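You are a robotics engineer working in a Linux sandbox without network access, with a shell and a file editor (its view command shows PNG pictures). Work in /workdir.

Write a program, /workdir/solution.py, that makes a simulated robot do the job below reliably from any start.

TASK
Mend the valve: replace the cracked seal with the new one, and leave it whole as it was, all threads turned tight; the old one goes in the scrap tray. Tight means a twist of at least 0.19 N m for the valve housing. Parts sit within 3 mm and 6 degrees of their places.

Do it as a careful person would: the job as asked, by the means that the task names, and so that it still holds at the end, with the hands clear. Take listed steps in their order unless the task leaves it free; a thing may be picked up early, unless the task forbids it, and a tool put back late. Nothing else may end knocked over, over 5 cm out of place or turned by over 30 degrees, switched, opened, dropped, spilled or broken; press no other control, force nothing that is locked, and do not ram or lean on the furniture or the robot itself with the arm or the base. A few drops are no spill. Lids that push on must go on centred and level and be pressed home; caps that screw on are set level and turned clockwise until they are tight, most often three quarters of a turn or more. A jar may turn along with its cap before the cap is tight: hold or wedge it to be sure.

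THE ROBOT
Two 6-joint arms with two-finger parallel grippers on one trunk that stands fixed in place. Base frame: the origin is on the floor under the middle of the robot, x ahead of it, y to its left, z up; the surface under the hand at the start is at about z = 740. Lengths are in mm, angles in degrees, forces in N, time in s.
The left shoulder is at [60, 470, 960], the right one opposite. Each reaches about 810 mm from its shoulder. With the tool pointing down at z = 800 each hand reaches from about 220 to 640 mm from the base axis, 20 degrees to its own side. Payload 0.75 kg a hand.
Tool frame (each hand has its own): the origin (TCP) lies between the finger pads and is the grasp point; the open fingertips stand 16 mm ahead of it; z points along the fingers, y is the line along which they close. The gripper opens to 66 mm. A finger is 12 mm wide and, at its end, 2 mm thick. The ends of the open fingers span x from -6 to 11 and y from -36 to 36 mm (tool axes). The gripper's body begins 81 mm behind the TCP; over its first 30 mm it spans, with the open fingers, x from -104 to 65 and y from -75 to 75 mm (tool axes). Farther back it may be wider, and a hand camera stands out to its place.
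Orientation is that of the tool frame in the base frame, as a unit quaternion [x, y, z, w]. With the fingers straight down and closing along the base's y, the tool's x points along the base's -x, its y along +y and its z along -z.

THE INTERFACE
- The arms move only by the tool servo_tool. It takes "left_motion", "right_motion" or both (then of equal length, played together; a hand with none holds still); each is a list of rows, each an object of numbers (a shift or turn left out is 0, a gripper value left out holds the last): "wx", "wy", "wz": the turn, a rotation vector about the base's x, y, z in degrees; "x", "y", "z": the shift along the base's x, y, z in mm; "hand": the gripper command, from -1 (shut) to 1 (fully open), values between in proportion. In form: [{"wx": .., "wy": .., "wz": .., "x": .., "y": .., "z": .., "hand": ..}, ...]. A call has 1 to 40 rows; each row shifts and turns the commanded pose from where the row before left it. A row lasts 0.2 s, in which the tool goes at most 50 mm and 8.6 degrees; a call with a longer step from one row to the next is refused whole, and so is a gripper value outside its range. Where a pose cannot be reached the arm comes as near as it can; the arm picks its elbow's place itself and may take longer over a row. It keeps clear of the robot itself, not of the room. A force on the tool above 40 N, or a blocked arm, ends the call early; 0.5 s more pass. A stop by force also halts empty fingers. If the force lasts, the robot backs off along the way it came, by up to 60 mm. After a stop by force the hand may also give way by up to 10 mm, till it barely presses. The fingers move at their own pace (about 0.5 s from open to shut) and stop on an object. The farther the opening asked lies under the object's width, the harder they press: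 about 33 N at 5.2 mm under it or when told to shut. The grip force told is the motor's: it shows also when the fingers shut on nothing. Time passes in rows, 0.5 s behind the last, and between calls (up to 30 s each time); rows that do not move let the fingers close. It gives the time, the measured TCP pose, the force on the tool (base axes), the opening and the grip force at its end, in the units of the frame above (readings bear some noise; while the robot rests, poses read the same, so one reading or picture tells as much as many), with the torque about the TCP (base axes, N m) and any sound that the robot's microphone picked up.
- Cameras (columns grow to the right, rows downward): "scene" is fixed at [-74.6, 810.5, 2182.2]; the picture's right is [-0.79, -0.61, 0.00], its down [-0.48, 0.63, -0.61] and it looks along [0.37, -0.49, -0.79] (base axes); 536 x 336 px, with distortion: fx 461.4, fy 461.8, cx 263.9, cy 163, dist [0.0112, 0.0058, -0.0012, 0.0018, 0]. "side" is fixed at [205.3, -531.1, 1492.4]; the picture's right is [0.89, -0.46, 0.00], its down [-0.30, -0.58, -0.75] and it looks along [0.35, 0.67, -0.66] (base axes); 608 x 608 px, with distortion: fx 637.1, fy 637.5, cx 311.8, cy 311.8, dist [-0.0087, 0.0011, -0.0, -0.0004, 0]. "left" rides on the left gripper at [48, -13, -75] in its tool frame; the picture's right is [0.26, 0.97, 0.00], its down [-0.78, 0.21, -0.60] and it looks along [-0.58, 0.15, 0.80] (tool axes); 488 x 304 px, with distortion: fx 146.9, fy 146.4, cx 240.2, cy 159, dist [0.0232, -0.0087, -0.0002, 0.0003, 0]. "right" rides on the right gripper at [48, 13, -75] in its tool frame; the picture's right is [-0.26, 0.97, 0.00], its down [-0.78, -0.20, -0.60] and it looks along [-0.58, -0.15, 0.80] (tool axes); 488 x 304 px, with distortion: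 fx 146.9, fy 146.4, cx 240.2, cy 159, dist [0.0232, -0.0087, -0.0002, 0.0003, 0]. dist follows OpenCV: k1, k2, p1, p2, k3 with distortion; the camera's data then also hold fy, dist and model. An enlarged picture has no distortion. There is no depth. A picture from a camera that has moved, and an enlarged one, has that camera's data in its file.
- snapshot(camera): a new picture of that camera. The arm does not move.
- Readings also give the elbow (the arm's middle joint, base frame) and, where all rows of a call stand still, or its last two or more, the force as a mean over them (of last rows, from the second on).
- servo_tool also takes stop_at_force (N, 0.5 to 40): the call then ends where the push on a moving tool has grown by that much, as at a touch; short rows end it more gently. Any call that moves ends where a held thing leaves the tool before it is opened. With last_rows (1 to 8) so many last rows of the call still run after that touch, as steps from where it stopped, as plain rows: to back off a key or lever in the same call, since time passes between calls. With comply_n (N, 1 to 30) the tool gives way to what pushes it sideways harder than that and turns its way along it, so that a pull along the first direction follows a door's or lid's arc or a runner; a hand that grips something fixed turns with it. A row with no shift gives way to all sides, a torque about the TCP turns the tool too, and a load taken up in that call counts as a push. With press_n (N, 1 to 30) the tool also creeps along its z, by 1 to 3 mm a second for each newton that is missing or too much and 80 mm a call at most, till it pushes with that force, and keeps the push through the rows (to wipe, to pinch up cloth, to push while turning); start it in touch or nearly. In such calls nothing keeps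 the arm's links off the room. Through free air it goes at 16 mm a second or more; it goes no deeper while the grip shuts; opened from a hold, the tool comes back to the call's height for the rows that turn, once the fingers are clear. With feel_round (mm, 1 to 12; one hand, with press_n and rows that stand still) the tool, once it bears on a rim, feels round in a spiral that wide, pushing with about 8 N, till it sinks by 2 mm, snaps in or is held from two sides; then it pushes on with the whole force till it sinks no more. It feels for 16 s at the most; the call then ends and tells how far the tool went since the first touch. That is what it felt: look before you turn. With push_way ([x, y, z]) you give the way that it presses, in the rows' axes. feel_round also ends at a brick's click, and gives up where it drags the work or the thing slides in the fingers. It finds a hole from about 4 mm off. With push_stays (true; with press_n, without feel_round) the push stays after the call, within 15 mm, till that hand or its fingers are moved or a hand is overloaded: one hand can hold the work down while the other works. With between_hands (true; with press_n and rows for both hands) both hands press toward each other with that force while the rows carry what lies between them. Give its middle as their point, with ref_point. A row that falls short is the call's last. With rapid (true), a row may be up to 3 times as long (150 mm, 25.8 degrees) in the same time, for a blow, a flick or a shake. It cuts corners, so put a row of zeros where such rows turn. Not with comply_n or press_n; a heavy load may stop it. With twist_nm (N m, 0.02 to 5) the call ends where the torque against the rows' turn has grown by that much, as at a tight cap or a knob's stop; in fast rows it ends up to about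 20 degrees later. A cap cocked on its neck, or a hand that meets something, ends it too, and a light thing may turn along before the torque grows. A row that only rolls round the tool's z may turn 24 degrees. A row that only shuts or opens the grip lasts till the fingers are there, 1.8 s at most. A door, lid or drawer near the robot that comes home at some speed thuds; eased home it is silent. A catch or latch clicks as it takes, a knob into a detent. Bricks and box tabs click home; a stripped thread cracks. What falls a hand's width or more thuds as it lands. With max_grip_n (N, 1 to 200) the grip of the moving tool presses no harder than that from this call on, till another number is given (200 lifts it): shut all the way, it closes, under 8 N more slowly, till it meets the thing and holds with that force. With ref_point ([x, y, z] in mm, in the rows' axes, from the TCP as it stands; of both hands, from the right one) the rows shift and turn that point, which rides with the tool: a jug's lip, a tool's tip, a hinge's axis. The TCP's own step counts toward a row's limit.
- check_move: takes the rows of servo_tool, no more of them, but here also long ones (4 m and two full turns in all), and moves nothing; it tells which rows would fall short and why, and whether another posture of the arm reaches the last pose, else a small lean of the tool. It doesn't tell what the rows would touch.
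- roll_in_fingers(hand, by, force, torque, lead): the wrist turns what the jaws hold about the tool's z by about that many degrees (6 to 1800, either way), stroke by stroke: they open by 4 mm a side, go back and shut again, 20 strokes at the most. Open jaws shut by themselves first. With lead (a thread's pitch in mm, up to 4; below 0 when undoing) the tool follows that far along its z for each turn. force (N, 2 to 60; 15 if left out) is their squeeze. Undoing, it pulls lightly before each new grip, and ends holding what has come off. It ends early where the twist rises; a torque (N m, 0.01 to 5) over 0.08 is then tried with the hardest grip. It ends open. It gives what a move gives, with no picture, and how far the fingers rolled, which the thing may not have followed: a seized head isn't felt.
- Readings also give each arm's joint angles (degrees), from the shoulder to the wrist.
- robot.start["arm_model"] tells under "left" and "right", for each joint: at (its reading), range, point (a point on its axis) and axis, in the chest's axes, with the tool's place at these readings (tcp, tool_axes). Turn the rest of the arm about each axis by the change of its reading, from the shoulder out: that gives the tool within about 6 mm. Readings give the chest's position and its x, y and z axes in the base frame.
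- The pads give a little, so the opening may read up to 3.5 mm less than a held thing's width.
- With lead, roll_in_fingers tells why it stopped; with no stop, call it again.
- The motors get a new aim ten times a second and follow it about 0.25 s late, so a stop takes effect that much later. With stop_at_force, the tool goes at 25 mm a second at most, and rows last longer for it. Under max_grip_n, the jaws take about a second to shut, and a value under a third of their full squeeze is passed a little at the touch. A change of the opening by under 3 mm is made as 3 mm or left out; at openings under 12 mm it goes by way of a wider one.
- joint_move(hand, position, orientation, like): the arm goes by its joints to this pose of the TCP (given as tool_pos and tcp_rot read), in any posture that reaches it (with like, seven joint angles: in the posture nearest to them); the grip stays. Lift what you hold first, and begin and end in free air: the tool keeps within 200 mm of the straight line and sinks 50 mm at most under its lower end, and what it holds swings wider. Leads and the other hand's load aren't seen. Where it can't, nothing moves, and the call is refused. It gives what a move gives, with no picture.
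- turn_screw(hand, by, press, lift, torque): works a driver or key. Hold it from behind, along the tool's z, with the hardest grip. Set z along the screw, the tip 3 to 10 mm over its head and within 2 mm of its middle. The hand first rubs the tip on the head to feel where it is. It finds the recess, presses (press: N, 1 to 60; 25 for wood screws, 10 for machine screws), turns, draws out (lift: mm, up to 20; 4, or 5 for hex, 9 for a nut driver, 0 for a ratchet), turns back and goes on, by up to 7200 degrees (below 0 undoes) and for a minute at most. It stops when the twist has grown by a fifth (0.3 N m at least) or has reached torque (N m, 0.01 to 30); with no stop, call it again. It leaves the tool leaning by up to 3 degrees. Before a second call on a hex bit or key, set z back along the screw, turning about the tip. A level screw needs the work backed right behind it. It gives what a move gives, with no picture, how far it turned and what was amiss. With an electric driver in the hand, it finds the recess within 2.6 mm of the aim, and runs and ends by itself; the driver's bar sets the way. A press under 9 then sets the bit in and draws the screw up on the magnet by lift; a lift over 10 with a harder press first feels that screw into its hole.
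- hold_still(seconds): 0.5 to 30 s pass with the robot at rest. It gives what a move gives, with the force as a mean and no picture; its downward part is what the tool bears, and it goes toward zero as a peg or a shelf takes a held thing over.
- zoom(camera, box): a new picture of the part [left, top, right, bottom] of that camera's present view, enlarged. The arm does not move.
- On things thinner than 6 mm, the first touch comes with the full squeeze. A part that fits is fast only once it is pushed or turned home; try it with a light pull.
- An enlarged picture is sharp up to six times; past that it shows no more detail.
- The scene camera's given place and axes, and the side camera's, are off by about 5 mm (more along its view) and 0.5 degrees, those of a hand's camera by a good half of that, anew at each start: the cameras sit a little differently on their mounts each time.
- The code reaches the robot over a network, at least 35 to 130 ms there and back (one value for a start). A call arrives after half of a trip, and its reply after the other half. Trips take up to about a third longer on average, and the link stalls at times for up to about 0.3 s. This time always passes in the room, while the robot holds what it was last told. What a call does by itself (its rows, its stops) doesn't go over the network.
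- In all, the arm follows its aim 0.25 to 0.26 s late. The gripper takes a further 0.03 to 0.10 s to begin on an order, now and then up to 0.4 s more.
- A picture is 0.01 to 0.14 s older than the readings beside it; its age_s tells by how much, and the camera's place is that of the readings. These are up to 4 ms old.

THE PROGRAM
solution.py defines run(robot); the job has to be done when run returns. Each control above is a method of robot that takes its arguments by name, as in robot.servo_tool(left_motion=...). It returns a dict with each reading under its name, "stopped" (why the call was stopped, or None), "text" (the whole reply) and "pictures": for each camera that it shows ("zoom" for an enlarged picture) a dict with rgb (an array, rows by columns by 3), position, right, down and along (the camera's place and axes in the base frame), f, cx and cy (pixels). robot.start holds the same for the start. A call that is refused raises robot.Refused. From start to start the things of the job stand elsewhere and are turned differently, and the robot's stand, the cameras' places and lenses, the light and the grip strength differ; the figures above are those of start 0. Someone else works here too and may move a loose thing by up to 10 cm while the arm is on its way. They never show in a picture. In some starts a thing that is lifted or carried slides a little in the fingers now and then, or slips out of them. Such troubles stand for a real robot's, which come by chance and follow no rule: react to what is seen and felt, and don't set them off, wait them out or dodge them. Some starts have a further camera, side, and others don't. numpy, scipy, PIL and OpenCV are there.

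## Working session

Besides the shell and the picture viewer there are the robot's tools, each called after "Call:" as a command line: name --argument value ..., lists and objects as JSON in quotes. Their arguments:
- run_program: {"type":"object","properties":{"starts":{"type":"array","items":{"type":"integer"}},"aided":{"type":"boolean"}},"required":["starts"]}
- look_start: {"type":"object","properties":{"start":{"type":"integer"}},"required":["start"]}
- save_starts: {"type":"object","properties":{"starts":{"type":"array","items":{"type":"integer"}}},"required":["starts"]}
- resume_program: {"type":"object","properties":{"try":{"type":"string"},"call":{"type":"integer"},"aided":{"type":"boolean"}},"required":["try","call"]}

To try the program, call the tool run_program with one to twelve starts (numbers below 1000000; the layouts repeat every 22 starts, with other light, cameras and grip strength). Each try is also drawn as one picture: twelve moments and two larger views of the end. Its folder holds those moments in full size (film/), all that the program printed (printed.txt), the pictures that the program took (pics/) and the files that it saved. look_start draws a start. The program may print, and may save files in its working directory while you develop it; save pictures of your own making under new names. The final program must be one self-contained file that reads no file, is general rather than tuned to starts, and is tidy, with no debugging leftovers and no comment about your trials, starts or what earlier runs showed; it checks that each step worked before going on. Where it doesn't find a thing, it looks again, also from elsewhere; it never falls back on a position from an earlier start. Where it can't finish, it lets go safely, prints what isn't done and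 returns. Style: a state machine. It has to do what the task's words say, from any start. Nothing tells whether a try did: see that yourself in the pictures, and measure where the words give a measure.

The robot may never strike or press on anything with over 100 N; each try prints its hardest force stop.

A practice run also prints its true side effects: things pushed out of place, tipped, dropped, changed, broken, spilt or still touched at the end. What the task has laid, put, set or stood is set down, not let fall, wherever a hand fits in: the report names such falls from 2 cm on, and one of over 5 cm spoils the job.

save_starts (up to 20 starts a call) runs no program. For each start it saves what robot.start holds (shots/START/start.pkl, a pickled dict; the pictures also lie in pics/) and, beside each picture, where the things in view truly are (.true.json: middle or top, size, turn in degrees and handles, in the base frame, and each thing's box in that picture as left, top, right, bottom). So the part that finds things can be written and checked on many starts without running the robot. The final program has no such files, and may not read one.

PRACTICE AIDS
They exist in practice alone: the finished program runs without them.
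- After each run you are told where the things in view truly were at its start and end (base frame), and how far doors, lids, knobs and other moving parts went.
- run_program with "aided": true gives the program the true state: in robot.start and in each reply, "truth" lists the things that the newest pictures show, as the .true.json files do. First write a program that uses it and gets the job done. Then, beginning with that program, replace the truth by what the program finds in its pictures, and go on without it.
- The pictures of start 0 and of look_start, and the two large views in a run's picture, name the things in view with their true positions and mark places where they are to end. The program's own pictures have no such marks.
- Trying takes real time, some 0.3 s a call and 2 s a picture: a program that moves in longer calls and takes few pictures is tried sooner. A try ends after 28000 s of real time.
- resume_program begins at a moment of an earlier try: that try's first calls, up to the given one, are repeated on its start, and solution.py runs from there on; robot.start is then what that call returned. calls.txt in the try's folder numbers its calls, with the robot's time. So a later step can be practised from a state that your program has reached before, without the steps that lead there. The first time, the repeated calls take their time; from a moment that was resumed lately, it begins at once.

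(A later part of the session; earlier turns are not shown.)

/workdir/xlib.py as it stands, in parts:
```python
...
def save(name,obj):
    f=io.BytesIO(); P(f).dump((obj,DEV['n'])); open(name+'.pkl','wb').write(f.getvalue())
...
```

View /tmp/z.png

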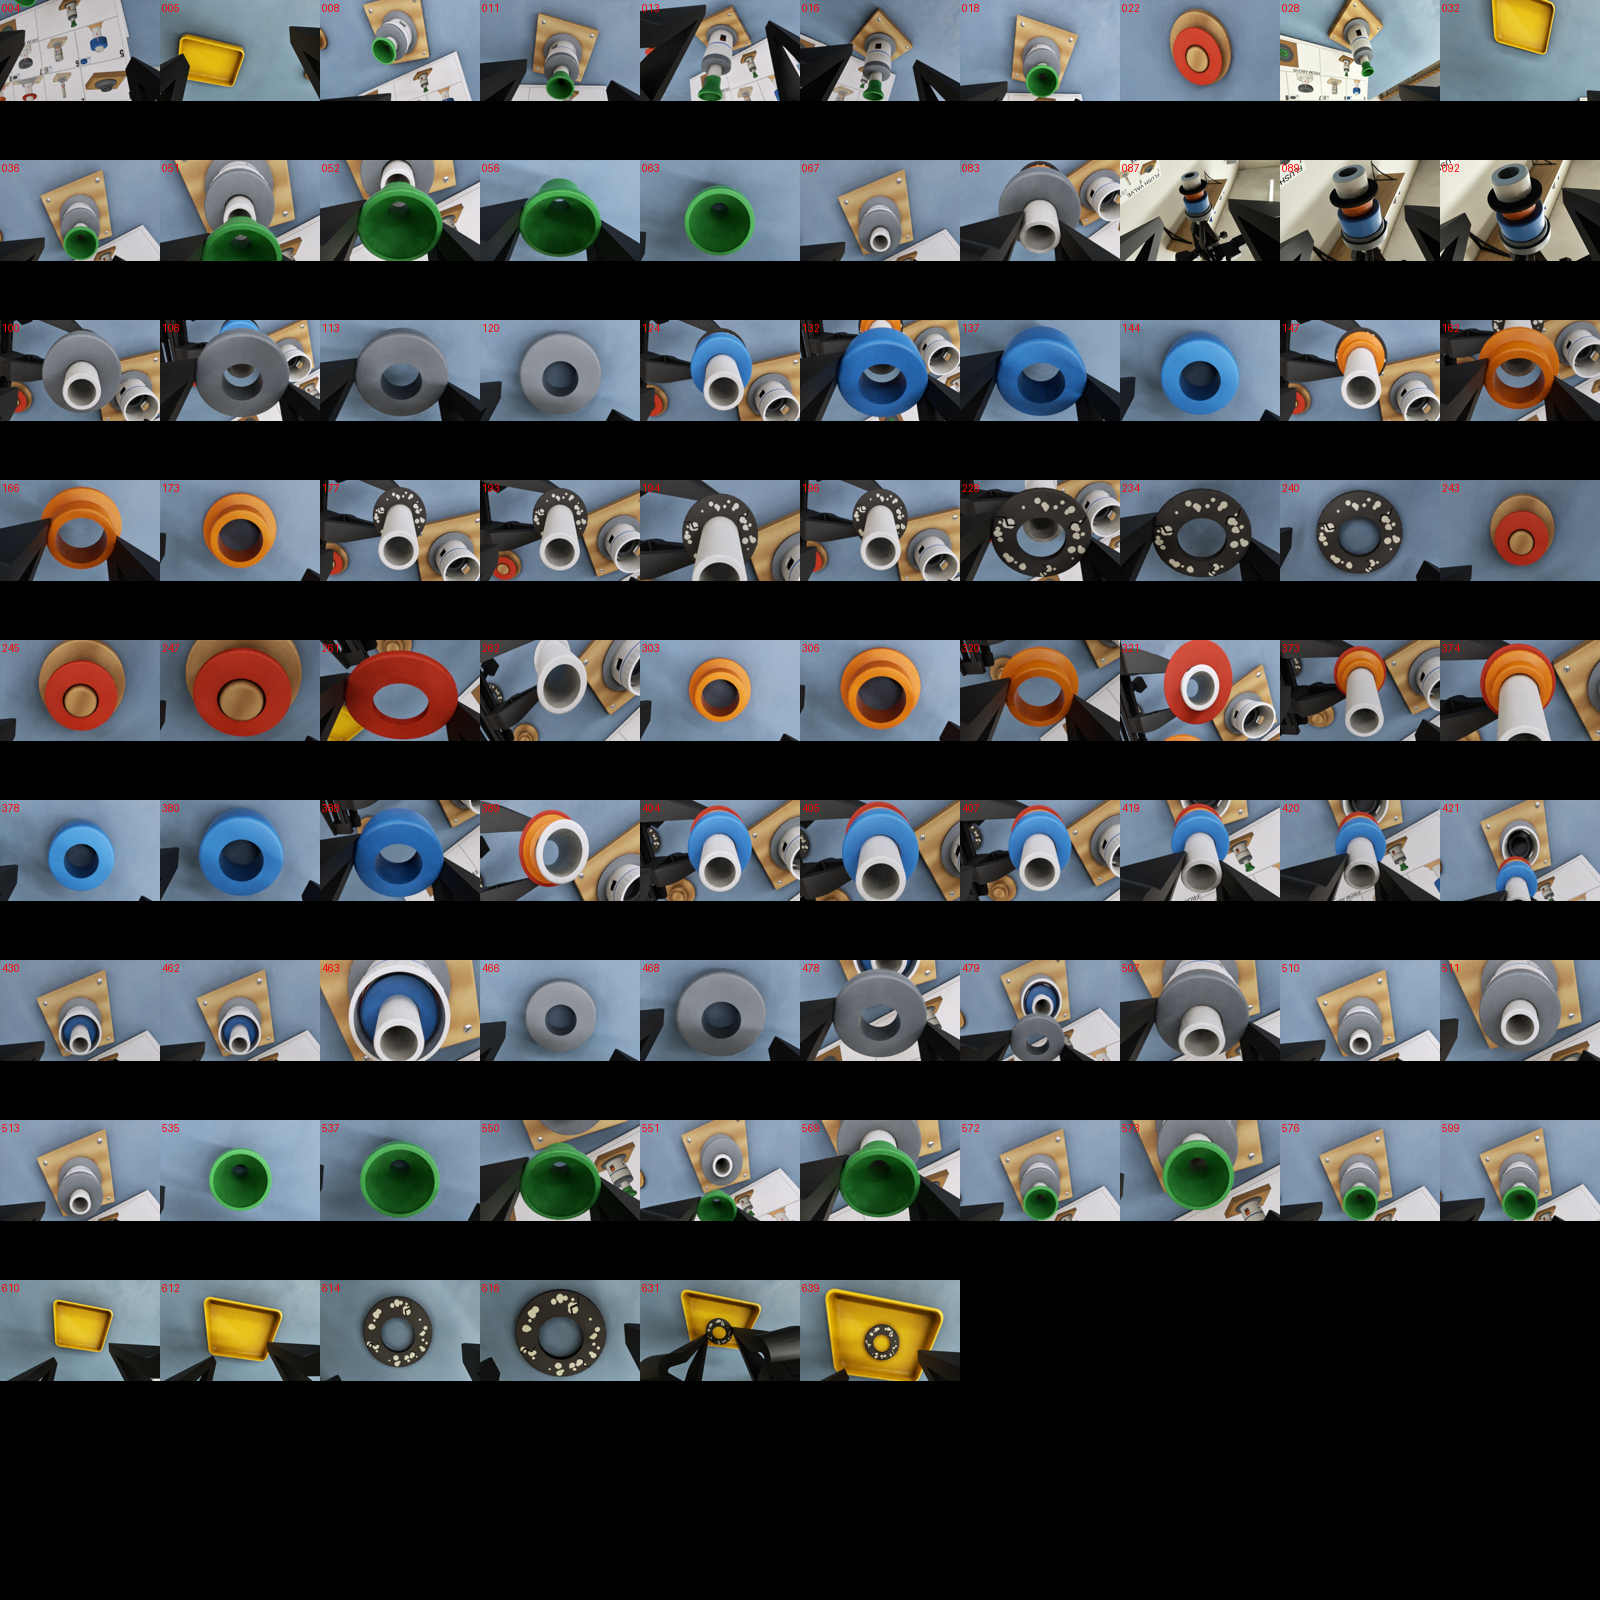

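```bash
cd /workdir && python3 - <<'E'
from PIL import Image, ImageDraw
import glob
def zs(s): return sorted(glob.glob(f'runs/121_start{s}/pics/*_zoom.png'),key=lambda f:int(f.split('/')[-1].split('_')[0]))
m=Image.new('RGB',(1280,800))
for r,s in enumerate((116,120)):
    for i,f in enumerate(zs(s)[-8:]):
        im=Image.open(f).convert('RGB'); im.thumbnail((320,200))
        ImageDraw.Draw(im).text((2,2),f'{s} '+f.split('/')[-1][:3],fill=(255,0,0))
        m.paste(im,((i%4)*320,(2*r+i//4)*200))
m.save('/tmp/z2.png')
E
```

```text
(no output)
```

View /tmp/z2.png

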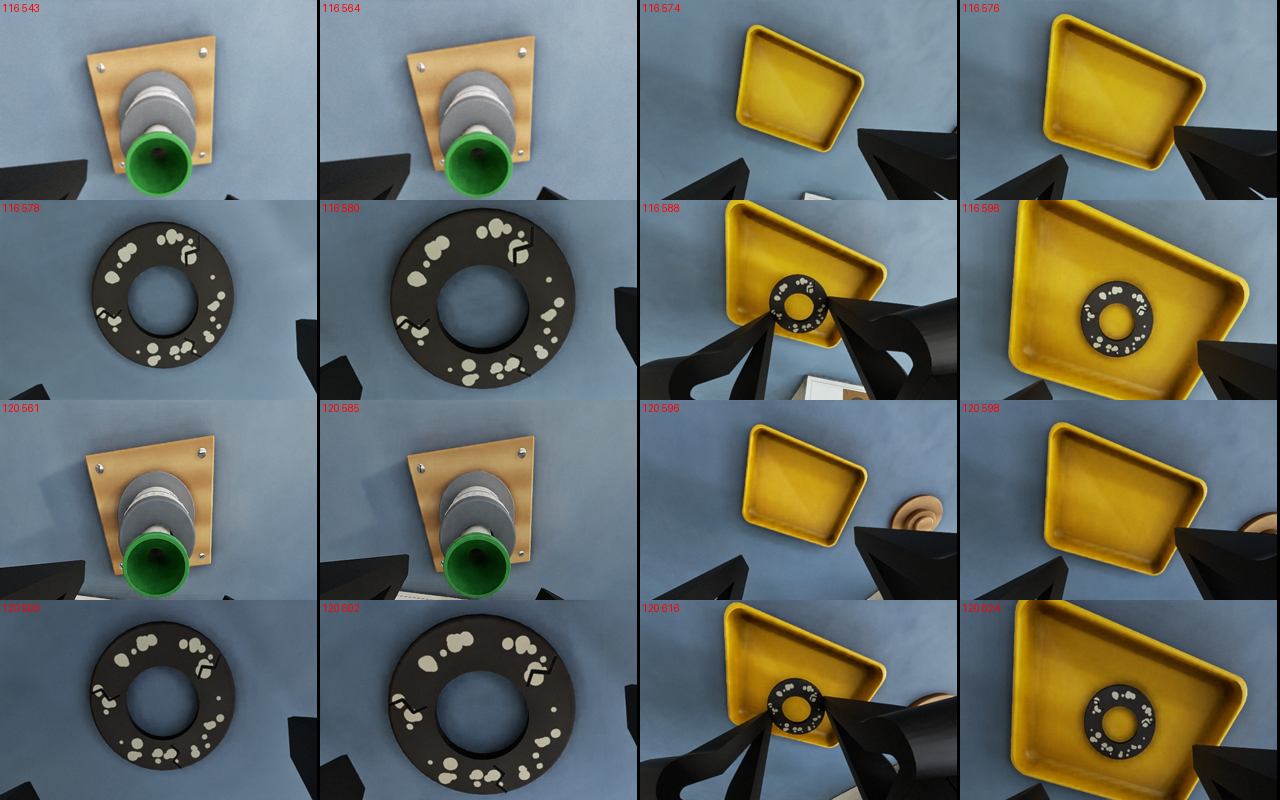

